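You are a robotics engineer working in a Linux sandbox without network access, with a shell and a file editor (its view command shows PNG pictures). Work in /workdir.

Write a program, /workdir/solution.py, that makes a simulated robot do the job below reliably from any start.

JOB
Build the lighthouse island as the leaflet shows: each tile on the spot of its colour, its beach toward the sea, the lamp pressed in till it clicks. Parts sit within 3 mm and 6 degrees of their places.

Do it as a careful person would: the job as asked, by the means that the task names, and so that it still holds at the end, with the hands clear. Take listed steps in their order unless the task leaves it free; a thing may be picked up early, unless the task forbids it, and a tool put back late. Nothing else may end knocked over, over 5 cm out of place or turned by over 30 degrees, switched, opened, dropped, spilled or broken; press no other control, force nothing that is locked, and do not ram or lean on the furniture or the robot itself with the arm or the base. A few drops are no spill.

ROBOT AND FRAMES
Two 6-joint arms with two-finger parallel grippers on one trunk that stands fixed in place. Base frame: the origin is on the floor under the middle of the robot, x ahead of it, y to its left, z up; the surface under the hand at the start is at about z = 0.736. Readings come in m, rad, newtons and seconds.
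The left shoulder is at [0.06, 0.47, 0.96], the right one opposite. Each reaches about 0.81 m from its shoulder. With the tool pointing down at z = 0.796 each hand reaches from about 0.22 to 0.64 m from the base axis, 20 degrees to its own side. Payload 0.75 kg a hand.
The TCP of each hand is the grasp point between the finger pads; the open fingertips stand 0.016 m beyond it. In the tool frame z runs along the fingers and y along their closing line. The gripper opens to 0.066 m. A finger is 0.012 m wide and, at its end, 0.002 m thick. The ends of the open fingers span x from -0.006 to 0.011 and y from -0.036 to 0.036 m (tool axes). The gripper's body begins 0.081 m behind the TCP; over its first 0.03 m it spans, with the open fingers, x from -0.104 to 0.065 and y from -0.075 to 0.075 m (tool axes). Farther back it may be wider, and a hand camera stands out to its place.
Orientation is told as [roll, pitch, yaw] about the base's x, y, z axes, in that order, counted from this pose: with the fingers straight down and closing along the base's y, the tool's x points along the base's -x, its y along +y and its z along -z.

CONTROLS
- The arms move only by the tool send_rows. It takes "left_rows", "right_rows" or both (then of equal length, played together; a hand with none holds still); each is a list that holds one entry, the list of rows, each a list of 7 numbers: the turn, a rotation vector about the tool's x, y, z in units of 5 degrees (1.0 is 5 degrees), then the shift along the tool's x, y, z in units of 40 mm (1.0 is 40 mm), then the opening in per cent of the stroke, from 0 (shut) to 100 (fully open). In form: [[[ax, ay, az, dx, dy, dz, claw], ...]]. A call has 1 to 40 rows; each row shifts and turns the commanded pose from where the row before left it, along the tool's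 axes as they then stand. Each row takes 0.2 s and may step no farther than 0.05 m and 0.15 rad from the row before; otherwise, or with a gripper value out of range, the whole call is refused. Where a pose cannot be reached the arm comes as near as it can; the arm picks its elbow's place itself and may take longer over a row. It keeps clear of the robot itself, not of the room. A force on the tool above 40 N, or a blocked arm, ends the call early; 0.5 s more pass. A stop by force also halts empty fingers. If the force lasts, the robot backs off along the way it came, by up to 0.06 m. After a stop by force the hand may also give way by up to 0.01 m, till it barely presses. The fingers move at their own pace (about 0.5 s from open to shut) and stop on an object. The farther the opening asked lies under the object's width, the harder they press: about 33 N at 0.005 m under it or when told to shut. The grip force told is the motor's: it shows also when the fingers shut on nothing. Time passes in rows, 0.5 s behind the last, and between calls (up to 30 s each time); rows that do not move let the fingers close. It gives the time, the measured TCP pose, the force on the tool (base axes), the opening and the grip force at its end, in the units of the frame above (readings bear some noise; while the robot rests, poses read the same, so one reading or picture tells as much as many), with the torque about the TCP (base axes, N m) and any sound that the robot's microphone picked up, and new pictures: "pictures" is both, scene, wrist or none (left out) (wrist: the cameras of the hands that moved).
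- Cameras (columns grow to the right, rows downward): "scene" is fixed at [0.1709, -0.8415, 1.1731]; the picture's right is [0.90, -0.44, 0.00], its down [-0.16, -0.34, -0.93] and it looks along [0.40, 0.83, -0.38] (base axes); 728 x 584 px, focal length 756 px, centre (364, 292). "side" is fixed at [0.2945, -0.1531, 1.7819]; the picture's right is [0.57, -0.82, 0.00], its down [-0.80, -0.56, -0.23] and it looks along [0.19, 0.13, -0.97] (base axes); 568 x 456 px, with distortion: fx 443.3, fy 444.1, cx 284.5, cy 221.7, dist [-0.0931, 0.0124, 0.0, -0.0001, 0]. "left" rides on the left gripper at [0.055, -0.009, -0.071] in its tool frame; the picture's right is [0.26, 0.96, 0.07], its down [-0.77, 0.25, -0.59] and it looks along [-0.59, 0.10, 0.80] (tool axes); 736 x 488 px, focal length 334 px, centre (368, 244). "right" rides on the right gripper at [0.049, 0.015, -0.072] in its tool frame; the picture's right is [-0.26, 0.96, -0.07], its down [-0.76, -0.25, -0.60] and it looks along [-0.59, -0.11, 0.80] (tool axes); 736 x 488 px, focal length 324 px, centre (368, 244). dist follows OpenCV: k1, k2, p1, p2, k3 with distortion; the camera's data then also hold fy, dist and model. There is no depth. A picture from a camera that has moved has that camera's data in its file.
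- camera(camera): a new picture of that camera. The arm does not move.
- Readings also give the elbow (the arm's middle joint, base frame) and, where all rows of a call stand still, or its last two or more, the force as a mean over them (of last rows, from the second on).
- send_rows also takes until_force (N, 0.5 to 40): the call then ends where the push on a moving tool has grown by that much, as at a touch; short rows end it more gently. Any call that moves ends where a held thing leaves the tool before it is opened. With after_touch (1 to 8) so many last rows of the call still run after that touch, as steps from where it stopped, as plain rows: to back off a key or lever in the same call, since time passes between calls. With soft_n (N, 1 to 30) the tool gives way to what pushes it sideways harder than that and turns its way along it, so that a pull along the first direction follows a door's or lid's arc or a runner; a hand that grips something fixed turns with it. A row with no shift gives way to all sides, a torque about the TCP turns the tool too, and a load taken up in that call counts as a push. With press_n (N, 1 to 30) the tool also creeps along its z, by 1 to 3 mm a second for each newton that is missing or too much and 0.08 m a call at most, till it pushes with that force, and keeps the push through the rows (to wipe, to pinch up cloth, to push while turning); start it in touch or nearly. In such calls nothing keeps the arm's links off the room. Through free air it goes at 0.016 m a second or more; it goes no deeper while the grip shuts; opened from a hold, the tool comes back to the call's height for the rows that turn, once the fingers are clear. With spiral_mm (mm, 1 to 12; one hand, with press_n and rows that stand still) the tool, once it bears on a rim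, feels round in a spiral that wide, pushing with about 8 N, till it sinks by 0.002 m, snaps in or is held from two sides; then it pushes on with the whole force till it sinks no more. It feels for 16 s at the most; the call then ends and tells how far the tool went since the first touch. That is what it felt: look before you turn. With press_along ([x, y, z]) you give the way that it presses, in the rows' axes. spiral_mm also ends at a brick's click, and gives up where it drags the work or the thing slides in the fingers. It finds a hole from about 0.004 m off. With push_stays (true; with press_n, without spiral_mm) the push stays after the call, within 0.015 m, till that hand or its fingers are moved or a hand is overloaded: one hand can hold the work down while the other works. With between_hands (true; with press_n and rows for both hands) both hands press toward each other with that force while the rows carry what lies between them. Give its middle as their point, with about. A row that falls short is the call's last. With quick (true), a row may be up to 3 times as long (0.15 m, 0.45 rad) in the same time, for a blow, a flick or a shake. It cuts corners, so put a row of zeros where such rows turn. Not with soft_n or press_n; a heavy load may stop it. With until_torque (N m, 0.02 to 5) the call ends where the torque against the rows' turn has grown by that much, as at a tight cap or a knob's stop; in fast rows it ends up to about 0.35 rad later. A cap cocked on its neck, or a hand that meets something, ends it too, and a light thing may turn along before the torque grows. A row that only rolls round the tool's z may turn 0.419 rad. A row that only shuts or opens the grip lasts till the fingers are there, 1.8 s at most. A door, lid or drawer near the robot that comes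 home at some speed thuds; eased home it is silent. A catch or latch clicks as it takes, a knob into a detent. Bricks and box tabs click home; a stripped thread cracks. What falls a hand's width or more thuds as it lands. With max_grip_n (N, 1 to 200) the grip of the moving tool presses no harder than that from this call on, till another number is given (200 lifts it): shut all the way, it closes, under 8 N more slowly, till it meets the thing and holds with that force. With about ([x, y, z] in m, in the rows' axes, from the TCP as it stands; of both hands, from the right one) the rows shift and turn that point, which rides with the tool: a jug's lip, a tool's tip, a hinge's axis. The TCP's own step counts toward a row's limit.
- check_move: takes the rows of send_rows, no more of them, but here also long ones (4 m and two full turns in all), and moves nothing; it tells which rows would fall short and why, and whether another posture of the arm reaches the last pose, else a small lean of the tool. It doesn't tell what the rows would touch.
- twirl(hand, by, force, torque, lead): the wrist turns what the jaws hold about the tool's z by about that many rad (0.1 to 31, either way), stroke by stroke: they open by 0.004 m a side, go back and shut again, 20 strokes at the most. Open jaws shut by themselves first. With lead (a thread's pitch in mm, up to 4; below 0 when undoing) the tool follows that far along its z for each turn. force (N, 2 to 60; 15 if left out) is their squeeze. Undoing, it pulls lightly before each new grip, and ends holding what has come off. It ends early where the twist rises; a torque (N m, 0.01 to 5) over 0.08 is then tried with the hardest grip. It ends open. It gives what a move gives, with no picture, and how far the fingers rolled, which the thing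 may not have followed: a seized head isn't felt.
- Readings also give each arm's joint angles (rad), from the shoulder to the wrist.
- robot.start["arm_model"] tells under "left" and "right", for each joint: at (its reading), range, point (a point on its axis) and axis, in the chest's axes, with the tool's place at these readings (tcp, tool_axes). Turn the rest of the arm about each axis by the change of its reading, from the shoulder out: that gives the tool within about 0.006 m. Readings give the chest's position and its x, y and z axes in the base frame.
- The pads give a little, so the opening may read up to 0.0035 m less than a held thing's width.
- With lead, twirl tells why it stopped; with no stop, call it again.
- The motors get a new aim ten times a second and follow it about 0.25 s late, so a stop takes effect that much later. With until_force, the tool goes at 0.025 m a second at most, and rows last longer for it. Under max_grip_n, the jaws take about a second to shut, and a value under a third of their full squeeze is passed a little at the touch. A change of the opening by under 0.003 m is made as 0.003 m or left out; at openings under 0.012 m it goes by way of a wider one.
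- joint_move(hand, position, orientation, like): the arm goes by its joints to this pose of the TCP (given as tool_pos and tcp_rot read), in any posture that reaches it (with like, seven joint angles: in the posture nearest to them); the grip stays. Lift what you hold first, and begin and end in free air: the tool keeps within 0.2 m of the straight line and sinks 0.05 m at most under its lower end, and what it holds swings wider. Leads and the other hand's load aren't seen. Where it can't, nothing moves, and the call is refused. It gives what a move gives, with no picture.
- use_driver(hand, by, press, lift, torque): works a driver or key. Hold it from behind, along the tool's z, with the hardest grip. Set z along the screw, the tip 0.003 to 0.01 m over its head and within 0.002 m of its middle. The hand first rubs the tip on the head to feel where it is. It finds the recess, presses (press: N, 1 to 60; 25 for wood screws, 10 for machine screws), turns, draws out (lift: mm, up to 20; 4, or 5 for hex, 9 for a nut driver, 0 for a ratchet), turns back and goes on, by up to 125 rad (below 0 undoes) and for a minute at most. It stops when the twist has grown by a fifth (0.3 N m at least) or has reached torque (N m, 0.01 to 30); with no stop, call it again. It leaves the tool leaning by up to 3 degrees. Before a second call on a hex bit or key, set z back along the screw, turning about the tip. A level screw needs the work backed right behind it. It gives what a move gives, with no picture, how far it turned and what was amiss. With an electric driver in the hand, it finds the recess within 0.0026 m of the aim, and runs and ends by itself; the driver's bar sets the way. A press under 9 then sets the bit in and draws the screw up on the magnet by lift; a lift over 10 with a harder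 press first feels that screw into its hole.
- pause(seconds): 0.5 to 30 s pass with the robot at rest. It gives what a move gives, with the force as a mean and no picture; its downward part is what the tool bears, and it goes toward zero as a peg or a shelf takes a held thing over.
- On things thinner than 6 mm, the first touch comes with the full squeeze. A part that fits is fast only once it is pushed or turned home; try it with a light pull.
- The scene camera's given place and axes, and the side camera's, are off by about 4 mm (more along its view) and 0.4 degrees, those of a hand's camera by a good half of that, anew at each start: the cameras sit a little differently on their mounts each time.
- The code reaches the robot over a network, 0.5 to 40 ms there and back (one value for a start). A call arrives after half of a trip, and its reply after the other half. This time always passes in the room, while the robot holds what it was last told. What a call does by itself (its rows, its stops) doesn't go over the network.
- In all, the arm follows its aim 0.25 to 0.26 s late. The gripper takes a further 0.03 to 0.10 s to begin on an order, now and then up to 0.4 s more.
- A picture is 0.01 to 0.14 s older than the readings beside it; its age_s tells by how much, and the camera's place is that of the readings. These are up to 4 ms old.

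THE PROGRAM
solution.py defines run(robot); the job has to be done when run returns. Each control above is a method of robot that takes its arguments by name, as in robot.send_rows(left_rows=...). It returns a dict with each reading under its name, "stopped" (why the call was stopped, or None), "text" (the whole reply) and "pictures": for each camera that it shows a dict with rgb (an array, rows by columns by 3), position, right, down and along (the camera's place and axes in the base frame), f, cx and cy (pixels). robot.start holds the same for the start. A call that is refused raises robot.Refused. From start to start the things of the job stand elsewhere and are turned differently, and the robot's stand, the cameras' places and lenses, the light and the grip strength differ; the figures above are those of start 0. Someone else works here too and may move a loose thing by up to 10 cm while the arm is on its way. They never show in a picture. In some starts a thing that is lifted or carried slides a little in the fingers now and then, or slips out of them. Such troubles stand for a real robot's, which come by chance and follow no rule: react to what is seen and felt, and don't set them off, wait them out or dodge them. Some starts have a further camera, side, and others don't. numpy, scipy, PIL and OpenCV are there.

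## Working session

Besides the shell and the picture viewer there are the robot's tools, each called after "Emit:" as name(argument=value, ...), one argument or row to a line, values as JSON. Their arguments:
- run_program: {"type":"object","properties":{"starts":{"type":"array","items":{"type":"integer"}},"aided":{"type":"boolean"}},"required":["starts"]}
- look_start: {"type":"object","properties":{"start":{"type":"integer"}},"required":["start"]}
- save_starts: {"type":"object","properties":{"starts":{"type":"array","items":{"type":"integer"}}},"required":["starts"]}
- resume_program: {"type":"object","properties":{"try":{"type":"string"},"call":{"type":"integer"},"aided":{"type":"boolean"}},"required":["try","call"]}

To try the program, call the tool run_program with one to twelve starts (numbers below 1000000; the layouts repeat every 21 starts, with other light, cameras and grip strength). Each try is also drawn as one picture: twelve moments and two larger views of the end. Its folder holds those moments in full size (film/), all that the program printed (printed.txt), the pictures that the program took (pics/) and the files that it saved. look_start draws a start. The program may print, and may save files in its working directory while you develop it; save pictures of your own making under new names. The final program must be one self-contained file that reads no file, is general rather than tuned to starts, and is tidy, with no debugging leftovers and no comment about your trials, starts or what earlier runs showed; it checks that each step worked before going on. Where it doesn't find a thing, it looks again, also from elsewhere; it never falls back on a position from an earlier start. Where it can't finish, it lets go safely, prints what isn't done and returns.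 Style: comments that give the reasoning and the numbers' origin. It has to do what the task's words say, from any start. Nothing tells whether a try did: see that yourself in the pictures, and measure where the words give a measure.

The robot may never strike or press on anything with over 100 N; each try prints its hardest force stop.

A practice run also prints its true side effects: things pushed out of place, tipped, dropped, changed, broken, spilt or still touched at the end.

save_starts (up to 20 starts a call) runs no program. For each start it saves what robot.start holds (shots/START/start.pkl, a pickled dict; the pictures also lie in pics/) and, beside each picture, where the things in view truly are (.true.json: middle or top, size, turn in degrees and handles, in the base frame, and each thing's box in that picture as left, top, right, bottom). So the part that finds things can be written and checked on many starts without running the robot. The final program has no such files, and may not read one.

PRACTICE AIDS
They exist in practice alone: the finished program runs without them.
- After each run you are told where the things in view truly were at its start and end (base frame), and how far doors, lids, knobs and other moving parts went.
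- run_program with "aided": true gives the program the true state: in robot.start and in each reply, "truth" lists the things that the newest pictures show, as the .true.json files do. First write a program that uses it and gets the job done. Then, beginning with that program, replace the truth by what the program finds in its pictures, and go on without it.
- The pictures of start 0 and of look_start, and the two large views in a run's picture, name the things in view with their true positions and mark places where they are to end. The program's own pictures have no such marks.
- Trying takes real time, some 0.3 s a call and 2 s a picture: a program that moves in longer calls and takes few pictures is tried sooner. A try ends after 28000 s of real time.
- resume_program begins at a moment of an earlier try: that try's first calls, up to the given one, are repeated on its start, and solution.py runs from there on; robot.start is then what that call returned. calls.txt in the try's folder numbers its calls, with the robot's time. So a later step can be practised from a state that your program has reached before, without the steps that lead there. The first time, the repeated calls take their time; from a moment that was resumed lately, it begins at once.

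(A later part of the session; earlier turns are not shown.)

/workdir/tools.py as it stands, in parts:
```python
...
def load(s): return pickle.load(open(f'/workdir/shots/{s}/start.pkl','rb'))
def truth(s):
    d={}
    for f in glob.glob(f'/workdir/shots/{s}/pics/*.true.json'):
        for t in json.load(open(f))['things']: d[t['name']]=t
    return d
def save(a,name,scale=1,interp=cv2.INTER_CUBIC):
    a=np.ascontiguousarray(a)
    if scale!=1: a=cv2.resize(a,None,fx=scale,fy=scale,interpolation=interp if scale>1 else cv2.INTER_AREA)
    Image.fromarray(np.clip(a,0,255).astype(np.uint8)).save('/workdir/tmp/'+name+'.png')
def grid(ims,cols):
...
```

```bash
cd /workdir && cat src/30_vision.py src/40_arm.py
```

```text
# ------------------------------------------------------------------------------ vision

# Brightness, red against green and yellow against blue, all as logarithms: a step between
# two paints then stays the same under any exposure and colour cast.
OPPONENT = np.array([[1 / 3, 1.3, 0.55], [1 / 3, -1.3, 0.55], [1 / 3, 0, -1.1]], 'f4')


def tone(rgb):
    return np.log(np.asarray(rgb, 'f4') + 25) @ OPPONENT  # the 25 tames the grain in shadows


class Shape:
    """A mesh made ready for casting rays at it and for listing its edges."""

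    def __init__(self, mesh, scale=1.0):
        points = np.vstack([face for face, _ in mesh])
        keys = [tuple(p) for p in np.round(points * 100 + 0.123).astype(int)]
        triangles, paints, edges, first = [], [], {}, 0
        for face, paint in mesh:
            n = len(face)
            for i in range(n):
                a, b = first + i, first + (i + 1) % n
                edges.setdefault(frozenset((keys[a], keys[b])), [a, b]).append(len(triangles))
            triangles += [(first, first + i, first + i + 1) for i in range(1, n - 1)]
            paints += [paint] * (n - 2)
            first += n
        paints = np.array(paints)
        self.points = points * MM * scale
        self.triangles = self.points[np.array(triangles)]
        a, b, c = self.triangles.transpose(1, 0, 2)
        area = np.cross(b - a, c - a)
        self.normals = unit(area / MM ** 2)
        self.levels = (self.normals * a).sum(1)
        self.opaque = paints != 'glass'
        light = 0.62 + 0.38 * self.normals[:, 2:].clip(-0.4, 1)  # the room is lit from above
        self.tones = tone(np.array([PAINT[p] for p in paints]) * light)

        self.edges = self.points[np.array([e[:2] for e in edges.values()])]
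        self.sides = np.array([(e[2], e[-1]) for e in edges.values()])
        one, other = self.sides.T
        # The two creases of a bevel under 1.5 mm blur into each other, so they are left out.
        breadth = norm(area, axis=1)[self.sides].min(1) / norm(np.diff(self.edges, axis=1), axis=2)[:, 0]
        bend = (self.normals[one] * self.normals[other]).sum(1)
        self.creases = ((one == other) | (paints[one] != paints[other])
                        | (bend < np.where(breadth > 1.5 * MM * scale, 0.8, 0.3)))
        self.middle = (self.points.min(0) + self.points.max(0)) / 2
        self.size = norm(self.points - self.middle, axis=1).max()
        self.radius = norm(self.points[:, :2], axis=1).max()

    def cast(self, eye, rays):
        """For each ray 1 / (share of it that lies before the first hit), and the face hit."""
        nearness, face = np.zeros(len(rays)), np.zeros(len(rays), int)
        towards = self.middle - eye
        close = np.flatnonzero(towards @ towards - (unit(rays) @ towards) ** 2 < self.size ** 2)
        if len(close):
            front = np.flatnonzero(self.opaque & (self.normals @ eye - self.levels > 1e-6))
            cones = inv((self.triangles[front] - eye).transpose(0, 2, 1)).astype('f4')
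            a, b, c = (rays[close].astype('f4') @ cones[:, i].T for i in range(3))
            hits = (a + b + c) * (np.minimum(np.minimum(a, b), c) > -1e-3)
            if len(front):
                nearness[close], face[close] = hits.max(1), front[hits.argmax(1)]
        return nearness, face

    def outline(self, eye, gap):
        """Points on the silhouette and the creases, an angle gap apart, and their tangents."""
        one, other = (self.normals @ eye > self.levels)[self.sides].T
        a, b = self.edges[(one != other) | (self.creases & (one | other))].transpose(1, 0, 2)
        angles = norm(unit(a - eye) - unit(b - eye), axis=1) + 1e-9
        run = np.cumsum(angles)
        stops = np.arange(gap / 2, run[-1], gap)
        i = np.searchsorted(run, stops)
        return a[i] + (b - a)[i] * ((run[i] - stops) / angles[i])[:, None], unit(b - a)[i]


def cast(scene, eye, rays):
    """Nearness and tone of what the rays hit in a list of (shape, pose); else wood."""
    nearest, tones = np.zeros(len(rays)), np.tile(tone(PAINT['wood']), (len(rays), 1))
    for shape, pose in scene:
        nearness, face = shape.cast((eye - pose[:3, 3]) @ pose[:3, :3], rays @ pose[:3, :3])
        hit = nearness > nearest
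        nearest[hit], tones[hit] = nearness[hit], shape.tones[face[hit]]
    return nearest, tones


# Model points, the edge's normal in the picture, how many pixels along that normal the edge
# was found, and how well it resembles the expected one (0 to 1).
Matches = namedtuple('Matches', 'points normals offsets weights')


class Picture:
    """A hand camera's picture.  The arm tells it from where it was taken."""

    def __init__(self, data, joints, opening):
        self.rgb, self.focal = data['rgb'], data['f']
        self.centre = np.array([data['cx'], data['cy']]) - 0.5
        self.joints, self.opening = joints, opening
        self.tones = cv2.GaussianBlur(tone(self.rgb), (0, 0), 0.7)
        self.free = np.ones(self.rgb.shape[:2], np.uint8)  # 0 where the fingers are
        self.pose = np.eye(4)
        self.fields = {}

    @property
    def eye(self):
        return self.pose[:3, 3]

    def project(self, points):
        local = (points - self.eye) @ self.pose[:3, :3]
        return local[..., :2] / np.maximum(local[..., 2:], MM) * self.focal + self.centre

    def rays(self, pixels):
        return np.c_[(pixels - self.centre) / self.focal, np.ones(len(pixels))] @ self.pose[:3, :3].T

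    def index(self, points):
        """Rows and columns at which points show, and whether they do."""
        height, width = self.free.shape
        x, y = np.moveaxis(np.rint(self.project(points)).astype(np.int32), -1, 0)
        rows, columns = y.clip(3, height - 4), x.clip(3, width - 4)
        return rows, columns, (rows == y) & (columns == x) & (self.free[rows, columns] > 0)

    def expect(self, things, others=(), gap=3.0, anywhere=False):
        """The things' visible edge points, with their normals and the steps in tone there."""
        scene, points, tangents = [*things, *others], [], []
        for shape, pose in things:
            local, along = shape.outline((self.eye - pose[:3, 3]) @ pose[:3, :3], gap / self.focal)
            points.append(apply(pose, local))
            tangents.append(along @ pose[:3, :3].T)
        points, tangents = np.vstack(points), np.vstack(tangents)
        shown = self.index(points)[2] | anywhere
        rays = points[shown] - self.eye
        shown[shown] = cast(scene, self.eye, rays - 0.6 * MM * unit(rays))[0] < 1
        points, tangents = points[shown], tangents[shown]
        pixels = self.project(points)
        normals = unit(self.project(points + 0.1 * MM * tangents) - pixels)[:, ::-1] * [1, -1]
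        steps = (cast(scene, self.eye, self.rays(pixels + normals))[1]
                 - cast(scene, self.eye, self.rays(pixels - normals))[1])
        return points, normals, steps

    def match(self, things, others, reach, gap=3.0):
        """Seeks each expected edge within reach pixels, across itself."""
        points, normals, steps = self.expect(things, others, gap)
        if not len(points):
            return Matches(points, normals, np.zeros(0), np.zeros(0))
        stops = np.arange(-reach - 1, reach + 1.01, 0.5)
        line = self.project(points)[:, None] + stops[:, None] * normals[:, None]
        along = (normals[:, ::-1] * [1, -1])[:, None]
        profile = sum(cv2.remap(self.tones, (line + side * along).astype('f4'), None, cv2.INTER_CUBIC,
                                borderMode=cv2.BORDER_REPLICATE) for side in (-1.2, 0, 1.2)) / 3
        slope, stops = (profile[:, 2:] - profile[:, :-2])[:, 1:-1], stops[2:-2]
        strength = norm(slope, axis=2)
        # The stronger the expected step, the more its direction in colour must agree.
        certainty = np.minimum((steps ** 2).sum(1) / 0.05, 2.5)[:, None]
        likeness = np.exp(certainty * ((unit(slope) * unit(steps)[:, None]).sum(2) - 1))
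        # Blur is even in plain RGB, not in its logarithm, so the edge is placed by RGB.
        plain = np.exp(profile @ inv(OPPONENT))
        plain = norm(plain[:, 2:] - plain[:, :-2], axis=2)
        a, b, c = plain[:, :-2], plain[:, 1:-1], plain[:, 2:]
        merit = ((b >= a) & (b > c)) * strength / (strength + 0.25) * likeness
        best = np.arange(len(points)), (merit * np.exp(-(stops / reach) ** 2)).argmax(1)
        found = merit[best] > 0
        offsets = stops[best[1]] + 0.25 * (a - c)[best] / np.minimum((a - 2 * b + c)[best], -1e-6)
        clear = strength[best] ** 3 / (strength[best] ** 3 + 0.045 ** 3)  # grain makes about 0.03
        return Matches(points, normals, offsets * found, likeness[best] * clear * found)

    def field(self, blur):
        """Per pixel, how its neighbourhood's edges run (2 values) and which tones they part (6)."""
        if blur not in self.fields:
            gx, gy = cv2.Sobel(self.tones, -1, 1, 0) / 8, cv2.Sobel(self.tones, -1, 0, 1) / 8
            xx, xy, yy = (gx * gx).sum(2), (gx * gy).sum(2), (gy * gy).sum(2)
            level = self.free / (xx + yy + 0.05 ** 2)  # all clear edges count alike
            root = np.sqrt(level)[..., None]
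            stack = np.dstack([(xx - yy) * level, 2 * xy * level, gx * root, gy * root])
            self.fields[blur] = cv2.GaussianBlur(stack.astype('f4'), (0, 0), blur)
        return self.fields[blur]

    def scan(self, thing, shifts, blur=1.5):
        """Summed agreement of the edges for each shift of a thing, and the share of it in view."""
        shape, pose = thing
        distance = (apply(pose, shape.middle) - self.eye) @ self.pose[:3, 2]
        if distance < 0.04:
            return np.zeros((2, len(shifts)))
        gap = max(2.0, shape.size * self.focal / distance / 7)  # some 60 to 100 points
        points, normals, steps = self.expect([thing], gap=gap, anywhere=True)
        x, y = normals[:, :1], normals[:, 1:]
        trust = np.minimum((steps ** 2).sum(1) / 0.15, 0.8)[:, None]
        probe = np.c_[(1 - trust) * np.c_[x * x - y * y, 2 * x * y],
                      trust * x * unit(steps), trust * y * unit(steps)].astype('f4')
        rows, columns, shown = self.index(points + shifts[:, None])
        agreement = np.einsum('spk,pk->sp', self.field(blur)[rows, columns], probe) * shown
        return np.array([agreement.sum(1), shown.sum(1)]) / max(len(points), 1)

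    def colour_gap(self, thing):
        """How far the tones inside a thing's outline lie from its paints."""
        shape, pose = thing
        points = apply(pose, shape.middle) + flat_grid(shape.size, shape.size / 9) @ self.pose[:3, :3].T
        nearness, tones = cast([thing], self.eye, points - self.eye)
        rows, columns, shown = self.index(points)
        gaps = (self.tones[rows, columns] - tones)[shown & (nearness > 0)]
        return norm(gaps * [0.4, 1, 1], axis=1)  # shadows make brightness the weakest witness


def slack(side, height, tilt, yaw):
    """How far a pose may be off (mm and degrees), as the weight that holds it back in a fit."""
    return np.diag(np.array([side * MM, side * MM, height * MM, tilt * DEG, tilt * DEG, yaw * DEG]) ** -2.0)


def fit(pictures, things, others, prior, reaches=(6, 4, 2.5, 2)):
    """Moves things as one body onto their edges.

    Returns that motion and the share of their edges that are then found within a pixel.
    """
    pivot = apply(things[0][1], things[0][0].middle)
    state, motion, quality = np.zeros(6), np.eye(4), 0.0
    for reach in reaches:
        moved = [(shape, motion @ pose) for shape, pose in things]
        slopes, offsets, weights = [], [], []
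        for picture in pictures:
            found = picture.match(moved, others, reach)
            local = (found.points - picture.eye) @ picture.pose[:3, :3]
            pull = np.c_[found.normals, -(found.normals * local[:, :2]).sum(1) / local[:, 2]]
            pull = (pull * picture.focal / local[:, 2:]) @ picture.pose[:3, :3].T
            slopes.append(np.c_[pull, np.cross(found.points - pivot - state[:3], pull)])
            offsets.append(found.offsets)
            weights.append(found.weights)
        slopes, offsets, weights = np.vstack(slopes), np.hstack(offsets), np.hstack(weights)
        if len(offsets) < 12:
            return motion, 0.0
        change = np.zeros(6)
        for width in (reach, reach / 2, reach / 3, reach / 3):  # stray edges fade out
            trust = 0.5 * weights / (1 + ((offsets - slopes @ change) / width) ** 2) ** 2
            change = np.linalg.solve(slopes.T @ (slopes * trust[:, None]) + prior,
                                     slopes.T @ (trust * offsets) - prior @ state)
        state += change
        motion = about(pivot, turn(state[3:]), state[:3])
        quality = np.mean(weights * (abs(offsets - slopes @ change) < 1))
    return motion, quality


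def scan(pictures, shape, poses, shifts, count, apart=0.012):
    """The count best places, some way apart, among all shifts of all given poses."""
    scores = []
    for pose in poses:
        agreement, shown = sum(picture.scan((shape, pose), shifts) for picture in pictures)
        scores.append(agreement / (shown + 0.3))  # a thing barely in view can't score high
    scores = np.array(scores)
    places = np.array([apply(pose, shape.middle) + shifts for pose in poses])
    best = []
    for _ in range(count):
        i, j = np.unravel_index(scores.argmax(), scores.shape)
        best.append(frame(shifts[j]) @ poses[i])
        scores[norm(places - places[i, j], axis=2) < apart] = -1
    return best


# -------------------------------------------------------------------------------- arms

# Link lengths as robot.start["arm_model"] gives them.
UPPER_ARM, FOREARM, HAND = np.array([0.05955, 0.0, 0.3]), 0.3, 0.1997
FLANGE = np.array([[0.0, 0, 1], [0, 1, 0], [-1, 0, 0]])
STROKE = 0.066
# Cross-sections of a finger in the tool's frame (mm): z, least x, greatest x, thickness.
FINGER = ((15.8, -1.3, 8.8, 1.3), (-22, -10, 21, 19), (-32, -12, 28, 25), (-55, -20, 32, 30))
# Friction and sag make each joint trail its aim.  These leads, for rising and for falling
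# angles, are measured ones; each arm refines them as it goes.
LEADS = np.array([[2, -5, 1, 4, 0, 5], [-2, -38, -13, -4, -8, -5]]) * 0.001
FAST, SLOW = 0.028, 0.004  # metres a row, on average


def forward(joints):
    """The tool's pose from the shoulder, and each joint's axis and a point on it."""
    axes, at, lines = np.eye(3), np.zeros(3), []
    links = ((2, 0), (1, UPPER_ARM), (1, FOREARM * heading(0)), (0, 0), (1, 0), (0, HAND * heading(0)))
    for angle, (axis, link) in zip(joints - np.array([0, 0, np.pi / 2, 0, 0, 0]), links):
        lines.append((axes[:, axis], at))
        axes = axes @ (rx, ry, rz)[axis](angle)
        at = at + axes @ (link * np.ones(3))
    return frame(at, axes @ FLANGE), np.array(lines)


def backward(tool):
    """The joint angles for a tool's pose from the shoulder, elbow up and wrist bent down."""
    wrist = tool[:3, 3] - HAND * tool[:3, 2]
    upper, crank = norm(UPPER_ARM), np.arctan2(UPPER_ARM[0], UPPER_ARM[2])
    bend = np.arccos(np.clip((wrist @ wrist - upper ** 2 - FOREARM ** 2) / (2 * upper * FOREARM), -1, 1))
    shoulder = (np.arctan2(norm(wrist[:2]), wrist[2]) - crank
                - np.arctan2(FOREARM * np.sin(bend), upper + FOREARM * np.cos(bend)))
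    m = (rz(bearing(wrist)) @ ry(shoulder + bend + crank - np.pi / 2)).T @ tool[:3, :3] @ FLANGE.T
    return np.array([bearing(wrist), shoulder, bend + crank, np.arctan2(m[1, 0], -m[2, 0]),
                     np.arccos(np.clip(m[0, 0], -1, 1)), np.arctan2(m[0, 1], m[0, 2])])


def hand_points(opening):
    """Points on the fingers, the camera and the front of the gripper's body (tool frame)."""
    sections = np.array(FINGER)[::-1]
    points = [(x, y, -81) for x in np.linspace(-104, 65, 11) for y in np.linspace(-75, 75, 9)]
    points += [(x, y, -62) for x in (45, 65) for y in (-25, 0, 25)]
    for z in (15.8, 10, 3, -5, -15, -25, -40, -55):
        least, most, thick = (np.interp(z, sections[:, 0], column) for column in sections.T[1:])
        points += [(x, side * (opening / MM / 2 + y), z) for side in (1, -1)
                   for x in (least, (least + most) / 2, most) for y in (0, thick)]
    return np.array(points) * MM


class Arm:
    """One arm with its camera.  Poses going in and out are true ones, as far as is known."""

    def __init__(self, robot, side):
        self.robot, self.side = robot, side
        self.sign = 1 if side == 'left' else -1
        self.mirror = np.array([-self.sign, 1, 1, -self.sign, 1, -self.sign])
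        self.leads = LEADS.copy()
        self.claw, self.clicked = 100.0, False
        self.read(robot.start)
        self.command = self.aim = None  # the pose and joint angles last ordered; set by jump
        camera = robot.start['pictures'][side]
        axes = Rotation.from_matrix(np.array([camera[k] for k in ('right', 'down', 'along')]).T)
        self.bracket = inv(self.as_read(self.joints)) @ frame(camera['position'], axes.as_matrix())
        self.correct(np.zeros(15))

    # -- what is where

    def correct(self, errors):
        """Takes on errors of the joints' zeros (6), the camera's mount (6) and the shoulder (3)."""
        self.errors, self.offsets = errors, errors[:6]
        self.mount = about(self.bracket[:3, 3], turn(errors[9:12]), errors[6:9]) @ self.bracket
        self.shoulder = np.array([0.06, 0.47 * self.sign, 0.96]) + errors[12:15]

    def as_read(self, joints):
        return frame((0.06, 0.47 * self.sign, 0.96)) @ forward(joints)[0]

    def tool_at(self, joints):
        return frame(self.shoulder) @ forward(joints + self.offsets)[0]

    def joints_for(self, tool):
        return backward(frame(-self.shoulder) @ tool) - self.offsets

    @property
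    def tool(self):
        return self.tool_at(self.joints)

    def levers(self, point):
        """How a point that rides with the tool moves with each joint (3 x 6)."""
        axes, centres = forward(self.joints + self.offsets)[1].transpose(1, 0, 2)
        return np.cross(axes, point - self.shoulder - centres).T

    def strain(self, tool):
        """0 for an easy pose, growing toward the joints' limits, and infinite beyond."""
        q = self.joints_for(tool)
        spin = self.course(tool)[5] - q[0]
        # A straight wrist is a singular one, so its bend counts as a limit too.
        room = np.array([(1.16 - q[1]) * 2, q[2] - 0.5, q[4] - 0.25, 2.05 - q[4],
                         1.3 - abs(q[3]), 2.85 - abs(q[5]), 2.85 - abs(spin)])
        return np.exp(-room / 0.12).sum() if room.min() > 0 else np.inf

    def read(self, reply):
        self.joints = np.delete(reply[self.side + '_joint angles'], 2) * self.mirror
        self.opening = reply[self.side + '_grip_width']
        self.force = np.array(reply.get(self.side + '_mean force', reply[self.side + '_wrist_force']))
        self.clicked |= 'click' in reply['text']

    def look(self):
        reply = self.send([], pictures='wrist')
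        picture = Picture(reply['pictures'][self.side], self.joints, self.opening)
        picture.pose = self.mount
        for side in (1, -1):  # the fingers are masked, with 2 to 3 mm to spare
            rings = [[(x, side * (self.opening / MM / 2 + y), z + 1.5)
                      for x in (least - 2.5, most + 2.5) for y in (-1.5, thick + 2.5)]
                     for z, least, most, thick in FINGER]
            for a, b in zip(rings, rings[1:]):
                hull = cv2.convexHull(picture.project(np.array(a + b) * MM).astype(np.int32))
                cv2.fillConvexPoly(picture.free, hull, 0)
        return self.situate(picture)

    def situate(self, picture):
        picture.pose = self.tool_at(picture.joints) @ self.mount
        return picture

    # -- motion

    def jump(self, tool):
        """Moves by the joints, through free air.  This also makes the ordered pose known."""
        aim = self.joints_for(tool)
        command = self.as_read(aim)
        angles = Rotation.from_matrix(command[:3, :3] @ DOWN).as_euler('xyz')
        reply = self.robot.joint_move(hand=self.side, position=command[:3, 3].tolist(),
                                      orientation=angles.tolist(),
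                                      like=np.insert(aim * self.mirror, 2, 0).tolist())
        self.aim, self.command = aim, command
        self.take(reply)

    def take(self, reply):
        self.read(reply)
        trouble = reply['stopped'] or next((key for key in reply if 'out of reach' in key), None)
        if trouble:  # the robot then goes on from where it stands
            self.aim, self.command = self.joints, self.as_read(self.joints)
            raise Setback('the %s arm stopped: %s' % (self.side, trouble))

    def send(self, aims, rest=1, **options):
        """Runs through joint aims as rows, and rests so that the arm has caught up."""
        rows = []
        for aim in aims:
            goal = self.as_read(aim)
            step = inv(self.command) @ goal
            swing = Rotation.from_matrix(step[:3, :3]).as_rotvec()
            pieces = int(max(norm(step[:3, 3]) / 0.049, norm(swing) / 0.148)) + 1
            for i in range(pieces):
                shift = turn(-swing * i / pieces) @ step[:3, 3] / pieces
                rows.append([*(swing / pieces / (5 * DEG)).tolist(), *(shift / 0.04).tolist(), self.claw])
            self.aim, self.command = aim, goal
        rows += [[0.0] * 6 + [self.claw]] * rest
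        for i in range(0, len(rows), 40):
            reply = self.robot.send_rows(**{self.side + '_rows': [rows[i:i + 40]]}, **options)
            self.take(reply)
        return reply

    def grip(self, opening, **options):
        self.claw = float(min(100 * opening / STROKE, 100))
        self.send([], rest=4, **options)  # the fingers may begin 0.5 s late

    def course(self, tool):
        """A pose as wrist x and y, height, lean (2) and yaw.  Ways that are straight in these
        stay within reach, and turn the hand the way round that its last joint allows."""
        wrist, lean = tool[:3, 3] - HAND * tool[:3, 2], shortest_turn(-UP, tool[:3, 2])
        outward = bearing(wrist - self.shoulder)
        yaw = outward + wrap(yaw_of(turn(-lean) @ tool[:3, :3] @ DOWN) - outward)
        return np.array([wrist[0], wrist[1], tool[2, 3], lean[0], lean[1], yaw])

    def between(self, start, goal, shares):
        a, b = self.course(start), self.course(goal)
        for share in shares:
            x, y, z, lean_x, lean_y, yaw = a + (b - a) * share
            axes = turn([lean_x, lean_y, 0]) @ rz(yaw) @ DOWN
            yield frame((x + HAND * axes[0, 2], y + HAND * axes[1, 2], z), axes)

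    def glide(self, *goals, pace=FAST):
        """Moves through poses, each joint's aim leading by as much as that joint trails."""
        start, expected, aims, run = self.tool, self.joints, [self.aim], np.zeros(6)
        for goal in goals:
            swing = norm((self.course(goal) - self.course(start))[3:])
            rows = int(max(norm(goal[:3, 3] - start[:3, 3]) / pace, swing / 0.1)) + 3
            for tool in self.between(start, goal, np.sin(np.linspace(0, np.pi / 2, rows + 1)[1:]) ** 2):
                joints = self.joints_for(tool)
                change = np.where(abs(joints - expected) > 0.001, joints - expected, 0)
                run = np.where(change * run < 0, 0, run) + change
                expected = expected + change
                aims.append(np.where(run == 0, aims[-1], joints + np.where(run > 0, *self.leads)))
            start = goal
        self.send(aims[1:], rest=2)
        surprise = (self.aim - self.joints - self.leads).clip(-0.01, 0.01)
        self.leads += 0.3 * surprise * np.array([run > 0.015, run < -0.015])

    def nudge(self, change):
        """Turns single joints a little; one that sticks is urged on further each time."""
        fresh, urged = self.joints + change + np.where(change > 0, *self.leads), self.aim + 0.6 * change
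        self.send([np.where((fresh - urged) * change > 0, fresh, urged)], rest=2)

    def miss(self, goal, point):
        """How far a point of the tool is beside the shoulder's arc through its goal, how high
        over the goal, and by how much the tool has still to yaw."""
        tool = self.tool
        gap, arc = apply(goal, point) - apply(tool, point), self.levers(apply(tool, point))[:, 1]
        return gap - arc * gap[2] / arc[2], -gap[2], yaw_of(goal @ inv(tool))

    def over(self, goal, point, height):
        """The pose from which the shoulder alone lowers a point of the tool onto its goal."""
        arc = self.levers(apply(goal, point))[:, 1]
        return frame(arc * height / arc[2]) @ goal

    def poise(self, goal, point, heights, tolerance):
        """Brings a point of the tool onto that arc, between two heights over its goal.

        Elbow and wrist stick and then slip by a millimetre or two, so this may take some
        tries.  The shoulder is left alone if it can be: it trails far and unevenly.
        """
        for attempt in range(14):
            side, height, yaw = self.miss(goal, point)
            level = heights[0] <= height <= heights[1]
            if norm(side) < tolerance and level and abs(yaw) < 0.8 * DEG:
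                return
            tool = self.tool
            levers, change = self.levers(apply(tool, point)), np.zeros(6)
            change[5] = yaw / tool[2, 2] * (abs(yaw) > 0.6 * DEG)
            wanted = apply(self.over(goal, point, np.mean(heights)), point) - apply(tool, point) - levers @ change
            by_wrist = np.linalg.solve(levers[:, [0, 1, 4]], wanted)
            pitch = (self.joints - self.joints_for(goal))[[1, 2, 4]].sum() + by_wrist[1:].sum()
            helper = 4 if abs(pitch) < 1.3 * DEG else 2
            change[[0, 1, helper]] = np.linalg.solve(levers[:, [0, 1, helper]], wanted)
            outward, across = (side @ rz(self.joints[0]))[:2]
            change[0] *= abs(across) > 0.6 * tolerance
            change[helper] *= abs(outward) > 0.7 * tolerance
            height += levers[2, helper] * change[helper]
            change[1] = (np.mean(heights) - height) / levers[2, 1] * (not heights[0] <= height <= heights[1])
            self.nudge(change)

    def sink(self, point, depth):
        """Lowers a point of the tool by the shoulder alone; the other joints stay stuck."""
        self.nudge(np.eye(6)[1] * depth / -self.levers(apply(self.tool, point))[2, 1])
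```

```bash
cd /workdir && cat src/50_survey.py src/x1.py tools.py
```

```text
# ------------------------------------------------------- finding the board and the trays

TABLE = 0.736  # as told, to a centimetre: good enough to aim the first looks
TRAY_FLOOR, TRAY_RIM = 5 * MM, 20 * MM
GOOD_BOARD = 0.42  # a true fit finds 0.5 to 0.8 of the board's edges, a false one under 0.3


def leaning(azimuth, tilt):
    """The axes of a tool that faces an azimuth and whose fingers are tilted up that way."""
    return rz(azimuth) @ ry(-tilt) @ DOWN


def viewpoint(arm, point, distance, azimuth, tilt):
    """A tool pose that shows a point 17 degrees off the fingers' way, where they hide nothing."""
    axes = leaning(azimuth, tilt)
    sight = ry(-17 * DEG) @ UP
    return frame(point - axes @ (distance * sight + arm.mount[:3, 3]), axes)


def find_board(picture, table=TABLE):
    """The board's pose in one picture, at nominal scale and up to a half turn; or None."""
    step, half = 2.5 * MM, 56
    plane = flat_grid(0.45, step) + (0.45, 0, table + SEA_TOP * MM)
    rows, columns, shown = picture.index(plane)
    tones = picture.tones[rows, columns]
    blue = (tones[:, 1] < -0.25) & (tones[:, 2] < -0.1)  # the sea has about -0.8 and -0.5
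    side = int(np.sqrt(len(plane)))
    top_view = (np.where(blue, 1, -1) * shown).reshape(side, side).astype('f4')
    centres = np.array([np.zeros(3)] + [PITCH * heading(a) for a in CELL_ANGLES])
    guesses = []
    for yaw in np.arange(0, 180, 4) * DEG:
        for zoom in (0.88, 0.96, 1.04, 1.12):
            local = flat_grid(half * step, step) @ rz(yaw) / zoom / MM
            pattern = np.where((abs(local[:, :2]) < SEA_HALF).all(1), 1.0, -1.0)
            pattern[norm(local[:, None] - centres, axis=2).min(1) < 15] = -3  # the spots
            scores = cv2.matchTemplate(top_view, (pattern + 1).reshape(2 * half + 1, -1).astype('f4'),
                                       cv2.TM_CCORR)
            _, score, _, (column, row) = cv2.minMaxLoc(scores)
            at = plane[(row + half) * side + column + half]
            guesses.append((score, picture.eye + (at - picture.eye) / zoom - SEA_TOP * MM * UP, yaw))
    shape = Shape(board_mesh(['white'] * 6))
    best, best_quality = None, GOOD_BOARD
    for _, at, yaw in sorted(guesses, key=lambda guess: -guess[0])[:4]:
        pose = frame(at, rz(yaw))
        motion, quality = fit([picture], [(shape, pose)], [], slack(20, 20, 5, 5), (12, 9, 7, 5, 3, 2))
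        if quality > best_quality:
            best, best_quality = motion @ pose, quality
        if quality > 1.25 * GOOD_BOARD:
            break
    return best


def read_spots(pictures, board, scale):
    """Names the colours of the six outer spots."""
    places = apply(board, np.array([PITCH * heading(a) + SEA_TOP * UP for a in CELL_ANGLES]) * MM * scale)
    total, count = np.zeros((6, 3)), np.zeros((6, 1))
    for picture in pictures:
        rows, columns, shown = picture.index(places[:, None] + flat_grid(6 * MM, 3 * MM))
        total += (picture.tones[rows, columns] * shown[..., None]).sum(1)
        count += shown.sum(1, keepdims=True)
    seen, known = total / np.maximum(count, 1), tone([PAINT[name] for name in SHORE])
    gaps = (seen - seen.mean(0))[:, None] - (known - known.mean(0))  # without the colour cast
    return [SHORE[i] for i in linear_sum_assignment((gaps ** 2).sum(2))[1]]


def camera_shift(arm, pictures):
    """How far the camera sits from its stated place, judged by the open fingertips."""
    views = []
    for picture in pictures:
        view = copy(picture)
        view.pose, view.free = arm.bracket, np.zeros_like(picture.free)
        for side in (1, -1):  # 70 pixels round a tip take in just its plain, wedge-shaped end
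            x, y = view.project(np.array([4 * MM, side * picture.opening / 2, 15 * MM]))
            cv2.circle(view.free, (int(x), int(y)), 70, 1, -1)
        views.append(view)
    fingers = Shape(finger_mesh(pictures[0].opening))
    fingers.creases[:] = False  # black on black: only the silhouette shows
    return -fit(views, [(fingers, np.eye(4))], [], slack(3, 3, 1e-3, 1e-3), (22, 15, 10, 6, 3, 2))[0][:3, 3]


def calibrate(arm, sightings, board, scale, first):
    """Finds the arm's errors that make all (picture, board's pose from the camera) agree.

    The first arm also settles where the board lies; the second arm's shoulder is placed to
    suit, so that both work in one frame.  Returns the board's pose and the kit's scale.
    """
    pictures = [picture for picture, _ in sightings]
    marks = flat_grid(0.06, 0.06)
    # Unknowns: the arm's 15 errors, the board's shift and yaw, the scale.  Their spreads follow
    # the task's figures: joints some degrees, camera some mm, sizes some percent.
    shoulder, place = (1e-5, 0.1) if first else (0.02, 1e-5)
    spread = np.array([0.02] * 3 + [0.06] * 3 + [0.4 * MM] * 3 + [0.2 * DEG] * 3 + [shoulder] * 3
                      + [place] * 4 + [0.1 if first else 0.002])
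    usual = np.r_[np.zeros(6), camera_shift(arm, pictures), np.zeros(10), scale]

    def unpack(x):
        values = usual + spread * x
        arm.correct(values[:15])
        return frame(values[15:18]) @ board @ frame(axes=rz(values[18])), values[19]

    def misfits(x):
        pose, size = unpack(x)
        gaps = [apply(arm.situate(picture).pose, apply(seen, marks) * size) - apply(pose, marks * size)
                for picture, seen in sightings]
        return np.r_[np.ravel(gaps) / MM, x]

    solution = least_squares(misfits, np.zeros(20), loss='soft_l1', f_scale=1.5)
    if np.median(abs(misfits(solution.x)[:-20])) > 1:  # they agree to some tenths of a mm
        raise Setback('the %s hand\'s views of the board disagree' % arm.side)
    return unpack(solution.x)


def find_tray(pictures, inside, table):
    """The pose and half sizes of the rectangle of straight edges round the given points."""
    middle = np.r_[(inside.min(0) + inside.max(0))[:2] / 2, table + TRAY_RIM - 3 * MM]
    across, along = np.arange(-0.24, 0.24, 2 * MM), np.linspace(-0.11, 0.11, 45)
    best = (-1, None, None)
    for yaw in np.arange(-45, 45, 1.0) * DEG:
        total, walls = 0, []
        for out, way in ((heading(yaw), heading(yaw + np.pi / 2)), (heading(yaw + np.pi / 2), heading(yaw))):
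            points = middle + across[:, None, None] * out + along[:, None] * way
            strength, seen = 0, 8
            for picture in pictures:
                x, y = np.moveaxis(unit(picture.project(points + MM * way) - picture.project(points)), -1, 0)
                rows, columns, shown = picture.index(points)
                field = picture.field(1.5)[rows, columns]
                strength = strength + (shown * (field[..., 0] * (y * y - x * x) - field[..., 1] * 2 * x * y)).sum(1)
                seen = seen + shown.sum(1)
            profile = np.convolve(strength / seen, np.ones(5) / 5, 'same')  # a rim is 10 mm wide
            profile = np.sqrt(profile.clip(0))  # four fair rims beat one strong edge
            spots, low, high = (inside - middle) @ out, across[:, None], across
            allowed = (low < spots.min()) & (high > spots.max()) & (abs(high - low - 0.28) < 0.035)
            pairs = (profile[:, None] + profile) * allowed
            total += pairs.max()
            walls.append(across[list(np.unravel_index(pairs.argmax(), pairs.shape))])
        if total > best[0]:
            centre = middle * (1, 1, 0) + rz(yaw)[:, :2] @ np.mean(walls, 1) + table * UP
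            best = (total, frame(centre, rz(yaw)), np.diff(walls)[:, 0] / 2)
    return best[1:]


import pickle,time
np.set_printoptions(precision=2,suppress=True,linewidth=200)
class Tap:
    def __init__(s,r): s.r=r;s.start=r.start;s.Refused=r.Refused;s.log=[('start',{},r.start)]
    def __getattr__(s,n):
        def f(**k):
            o=getattr(s.r,n)(**k);s.log.append((n,k,o));return o
        return f
def calib_views(arm,board):
    point=board[:3,3];out=bearing(point-arm.shoulder);c=[]
    for az in np.arange(-150,151,30)*DEG:
        for t in np.arange(-10,41,10)*DEG:
            for d in (0.21,0.3):
                T=viewpoint(arm,point,d,out+az,t)
                P=apply(T,hand_points(STROKE))
                if arm.strain(T)<0.7 and P[:,2].min()>point[2]+0.10 and P[:,0].max()<point[0]+.12 and P[:,0].min()>0.2: c.append(T)
    Q=np.array([arm.joints_for(T) for T in c])*[2,2,2,1,1,.7];ch=[arm.joints*[2,2,2,1,1,.7]];o=[]
    for _ in range(6):
        i=norm(Q[:,None]-np.array(ch),axis=2).min(1).argmax();ch.append(Q[i]);o.append(c[i])
    return sorted(o,key=lambda T:arm.joints_for(T)[5])
def run(robot):
  robot=Tap(robot)
  try:
    A={h:Arm(robot,h) for h in ('right','left')}
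    park=lambda a:frame((0.36,0.40*a.sign,1.02),leaning(0,0))
    for a in A.values(): a.jump(park(a))
    board=None;scale=1
    for a in A.values():
        a.glide(frame((0.40,0.12*a.sign,1.0),leaning(0,8*DEG)))
        p=a.look();T=find_board(p);first=board is None
        if first: board=frame(T[:3,3],rz(yaw_of(T)))
        S=[]
        for V in [None]+calib_views(a,board):
            if V is not None: a.glide(V);p=a.look();T=find_board(p)
            if T is None: print('no board');continue
            if abs(wrap(yaw_of(T)-yaw_of(board)))>np.pi/2: T=T@frame(axes=rz(np.pi))
            S.append((p,inv(p.pose)@T))
        board,scale=calibrate(a,S,board,scale,first)
        print(a.side,len(S),a.errors*1e3,board[:3,3]*1e3,yaw_of(board)/DEG,scale,read_spots([s[0] for s in S],board,scale),a.leads*1e3)
        for x,y,az,t in ((0.43,0.27,0,0),(0.58,0.20,-20,15),(0.58,0.36,15,15)):
            a.glide(viewpoint(a,np.array([x,y*a.sign-0.03,board[2,3]]),0.28,az*DEG*a.sign,t*DEG));a.look()
        if not first and POISE:
            rng=np.random.default_rng(0);pt=np.array([0.004,0,0.03])
            for k in range(24):
                G=frame((0.36+.03*rng.normal(),0.04+.02*rng.normal(),0.83),leaning(-1+rng.normal()*.8,10*DEG))
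                a.glide(raised(G,0.06),raised(G,0.02));a.glide(a.over(G,pt,0.0035),pace=SLOW);m=a.miss(G,pt);n=len(robot.log)
                nd=a.nudge
                def nudge(c):
                    q=a.joints;nd(c);print('    ',(c*1e3).round(0),(a.joints-q)*1e3)
                a.nudge=nudge
                a.poise(G,pt,(0.0015,0.006),0.0005);m2=a.miss(G,pt);n=len(robot.log)-n;a.sink(pt,m2[1]+0.002);m3=a.miss(G,pt);del a.nudge
                print(n,*[np.r_[(x[0]@rz(a.joints[0]))[:2]*1e3,x[1]*1e3,x[2]/DEG] for x in (m,m2,m3)],tilt_of(G@inv(a.tool))/DEG)
            print(a.leads*1e3)
            for az in range(-180,180,45):
              for t in (0,25):
                o=''
                for x in (0.31,0.29,0.27,0.25,0.23):
                    G=frame((x,0.0,0.785),leaning(az*DEG,t*DEG))
                    if a.strain(G)==np.inf: o+=' - ';continue
                    rows=[];c=a.command
                    for T in a.between(a.tool,G,np.linspace(.1,1,10)):
                        g=a.as_read(a.joints_for(T));s=inv(c)@g;c=g;rows.append([*(Rotation.from_matrix(s[:3,:3]).as_rotvec()/5/DEG).tolist(),*(s[:3,3]/.04).tolist(),100.])
                    r=robot.check_move(left_rows=[rows]);o+=' %s(%.0f)'%('B' if 'body' in r['text'] else 'ok',apply(g,hand_points(.03))[:,0].min()*1e3)
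                print(az,t,o)
            print(r['text'])
        a.glide(park(a))
  finally:
    pickle.dump(robot.log,open('log.pkl','wb'));print('\n'*3000)
POISE=True
import pickle, json, glob, numpy as np, cv2
from PIL import Image
def load(s): return pickle.load(open(f'/workdir/shots/{s}/start.pkl','rb'))
def truth(s):
    d={}
    for f in glob.glob(f'/workdir/shots/{s}/pics/*.true.json'):
        for t in json.load(open(f))['things']: d[t['name']]=t
    return d
def save(a,name,scale=1,interp=cv2.INTER_CUBIC):
    a=np.ascontiguousarray(a)
    if scale!=1: a=cv2.resize(a,None,fx=scale,fy=scale,interpolation=interp if scale>1 else cv2.INTER_AREA)
    Image.fromarray(np.clip(a,0,255).astype(np.uint8)).save('/workdir/tmp/'+name+'.png')
def grid(ims,cols):
    h=max(i.shape[0] for i in ims); w=max(i.shape[1] for i in ims)
    rows=(len(ims)+cols-1)//cols
    o=np.zeros((rows*h,cols*w,3),np.uint8)
    for k,i in enumerate(ims):
        if i.ndim==2: i=np.dstack([i]*3)
        o[k//cols*h:k//cols*h+i.shape[0],k%cols*w:k%cols*w+i.shape[1]]=i[...,:3]
    return o
```

View /workdir/start0/pics/000_scene.png

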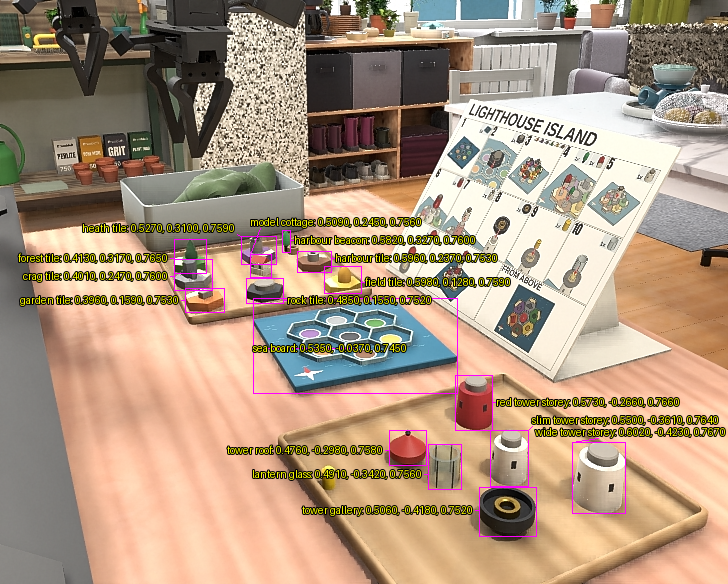

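```bash
cd /workdir && sed -i 's/^POISE=True/POISE=False/' src/x1.py && cat src/[1-5]*.py src/x1.py > solution.py && cat src/[1-5]*.py > lib.py && export OMP_NUM_THREADS=1 && python -c "
from tools import *
L=pickle.load(open('runs/008_start0/log.pkl','rb'))
ims=[]
for n,k,r in L[1:]:
    if r.get('pictures'):
        for h,p in r['pictures'].items(): ims.append(p['rgb'])
print(len(ims))
save(grid(ims[7:10]+ims[17:20],2),'a')
print(L[5][2]['text'])
print(L[5][2].keys())
print(L[0][2]['pictures'].keys())
"; ls runs/008_start0; python - <<'E'
import sys; sys.path.insert(0,'/workdir')
from tools import *
for k,t in truth(0).items(): print(t)
E
```

```text
20
time: 12.5
left_tool_pos: [0.3616, 0.3988, 1.0118]
left_tcp_rot: [0.005, 0.032, 0.0]
left_wrist_force: [6.7, -2.2, 3.8]
left_mean force: [7.53, -2.37, 2.51]
left_moment: [0.03, 0.17, 0.05]
left_grip_width: 0.0659
left_grasp_force: 0.0
left_joint angles: [0.23, -0.126, 0.0, 1.876, 0.002, 1.424, 0.229]
left_elbow: [0.081, 0.465, 1.2649]
right_tool_pos: [0.5139, -0.2046, 0.8522]
right_tcp_rot: [-0.006, -0.696, 1.243]
right_wrist_force: [-3.4, -0.8, 1.8]
right_mean force: [-0.01, 0.27, 2.05]
right_moment: [0.0, -0.12, -0.12]
right_grip_width: 0.0659
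right_grasp_force: 0.1
right_joint angles: [0.339, 0.518, 0.0, 1.719, 0.951, 0.661, -1.609]
right_elbow: [0.249, -0.4041, 1.191]
right joints allow a turn about the tool's z of: [4.538, -1.396]
chest position: [0.0001, -0.0001, 0.96]
chest axes: [[1.0, 0.0, 0.0], [0.0, 1.0, 0.0], [0.0, 0.0, 1.0]]
dict_keys(['stopped', 'text', 'time', 'left_tool_pos', 'left_tcp_rot', 'left_wrist_force', 'left_mean force', 'left_moment', 'left_grip_width', 'left_grasp_force', 'left_joint angles', 'left_elbow', 'right_tool_pos', 'right_tcp_rot', 'right_wrist_force', 'right_mean force', 'right_moment', 'right_grip_width', 'right_grasp_force', 'right_joint angles', 'right_elbow', "right joints allow a turn about the tool's z of", 'chest position', 'chest axes', 'truth', 'pictures'])
dict_keys(['scene', 'right', 'left', 'side'])
calls.txt
film
film.png
log.pkl
pics
printed.txt
solution.py
{'name': 'sea board', 'centre': [0.535, -0.037, 0.745], 'size': [0.207, 0.197, 0.018], 'yaw': -4.0, 'tilt': 0, 'foot_top_z': [0.736, 0.754], 'box': [146, 135, 309, 282]}
{'name': 'rock tile', 'centre': [0.485, 0.155, 0.752], 'size': [0.056, 0.049, 0.022], 'yaw': 120.0, 'tilt': 0, 'foot_top_z': [0.741, 0.763], 'box': [347, 196, 385, 233]}
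{'name': 'harbour tile', 'centre': [0.596, 0.237, 0.753], 'size': [0.056, 0.049, 0.025], 'yaw': 148.0, 'tilt': 0, 'foot_top_z': [0.741, 0.766], 'box': [385, 263, 418, 291]}
{'name': 'field tile', 'centre': [0.598, 0.128, 0.759], 'size': [0.056, 0.049, 0.037], 'yaw': -92.0, 'tilt': 0, 'foot_top_z': [0.741, 0.777], 'box': [319, 254, 354, 285]}
{'name': 'forest tile', 'centre': [0.413, 0.317, 0.765], 'size': [0.056, 0.049, 0.049], 'yaw': -103.0, 'tilt': 0, 'foot_top_z': [0.741, 0.79], 'box': [474, 170, 516, 211]}
{'name': 'crag tile', 'centre': [0.401, 0.247, 0.76], 'size': [0.056, 0.049, 0.038], 'yaw': 112.0, 'tilt': 0, 'foot_top_z': [0.741, 0.778], 'box': [426, 154, 471, 194]}
{'name': 'heath tile', 'centre': [0.527, 0.31, 0.759], 'size': [0.056, 0.049, 0.037], 'yaw': 37.0, 'tilt': 0, 'foot_top_z': [0.741, 0.777], 'box': [441, 238, 472, 270]}
{'name': 'garden tile', 'centre': [0.396, 0.159, 0.753], 'size': [0.056, 0.049, 0.024], 'yaw': -153.0, 'tilt': 0, 'foot_top_z': [0.741, 0.764], 'box': [361, 136, 405, 180]}
{'name': 'model cottage', 'centre': [0.509, 0.245, 0.756], 'size': [0.027, 0.02, 0.03], 'yaw': -59.0, 'tilt': 0, 'foot_top_z': [0.741, 0.771], 'box': [412, 228, 434, 251]}
{'name': 'harbour beacon', 'centre': [0.582, 0.327, 0.76], 'size': [0.013, 0.013, 0.038], 'yaw': 15.0, 'tilt': 0, 'foot_top_z': [0.741, 0.778], 'box': [453, 275, 463, 293]}
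{'name': 'wide tower storey', 'centre': [0.602, -0.423, 0.767], 'size': [0.043, 0.043, 0.051], 'yaw': -14.0, 'tilt': 0, 'foot_top_z': [0.741, 0.793]}
{'name': 'red tower storey', 'centre': [0.573, -0.266, 0.766], 'size': [0.039, 0.039, 0.048], 'yaw': -87.0, 'tilt': 0, 'foot_top_z': [0.741, 0.79]}
{'name': 'slim tower storey', 'centre': [0.55, -0.361, 0.764], 'size': [0.034, 0.034, 0.045], 'yaw': 68.0, 'tilt': 0, 'foot_top_z': [0.741, 0.786]}
{'name': 'tower gallery', 'centre': [0.506, -0.418, 0.752], 'size': [0.047, 0.047, 0.022], 'yaw': -99.0, 'tilt': 0, 'foot_top_z': [0.741, 0.763]}
{'name': 'lantern glass', 'centre': [0.491, -0.342, 0.756], 'size': [0.029, 0.029, 0.03], 'yaw': 32.0, 'tilt': 0, 'foot_top_z': [0.741, 0.771]}
{'name': 'tower roof', 'centre': [0.476, -0.298, 0.758], 'size': [0.036, 0.036, 0.033], 'yaw': -43.0, 'tilt': 0, 'foot_top_z': [0.741, 0.774], 'box': [0, 137, 26, 167]}
```

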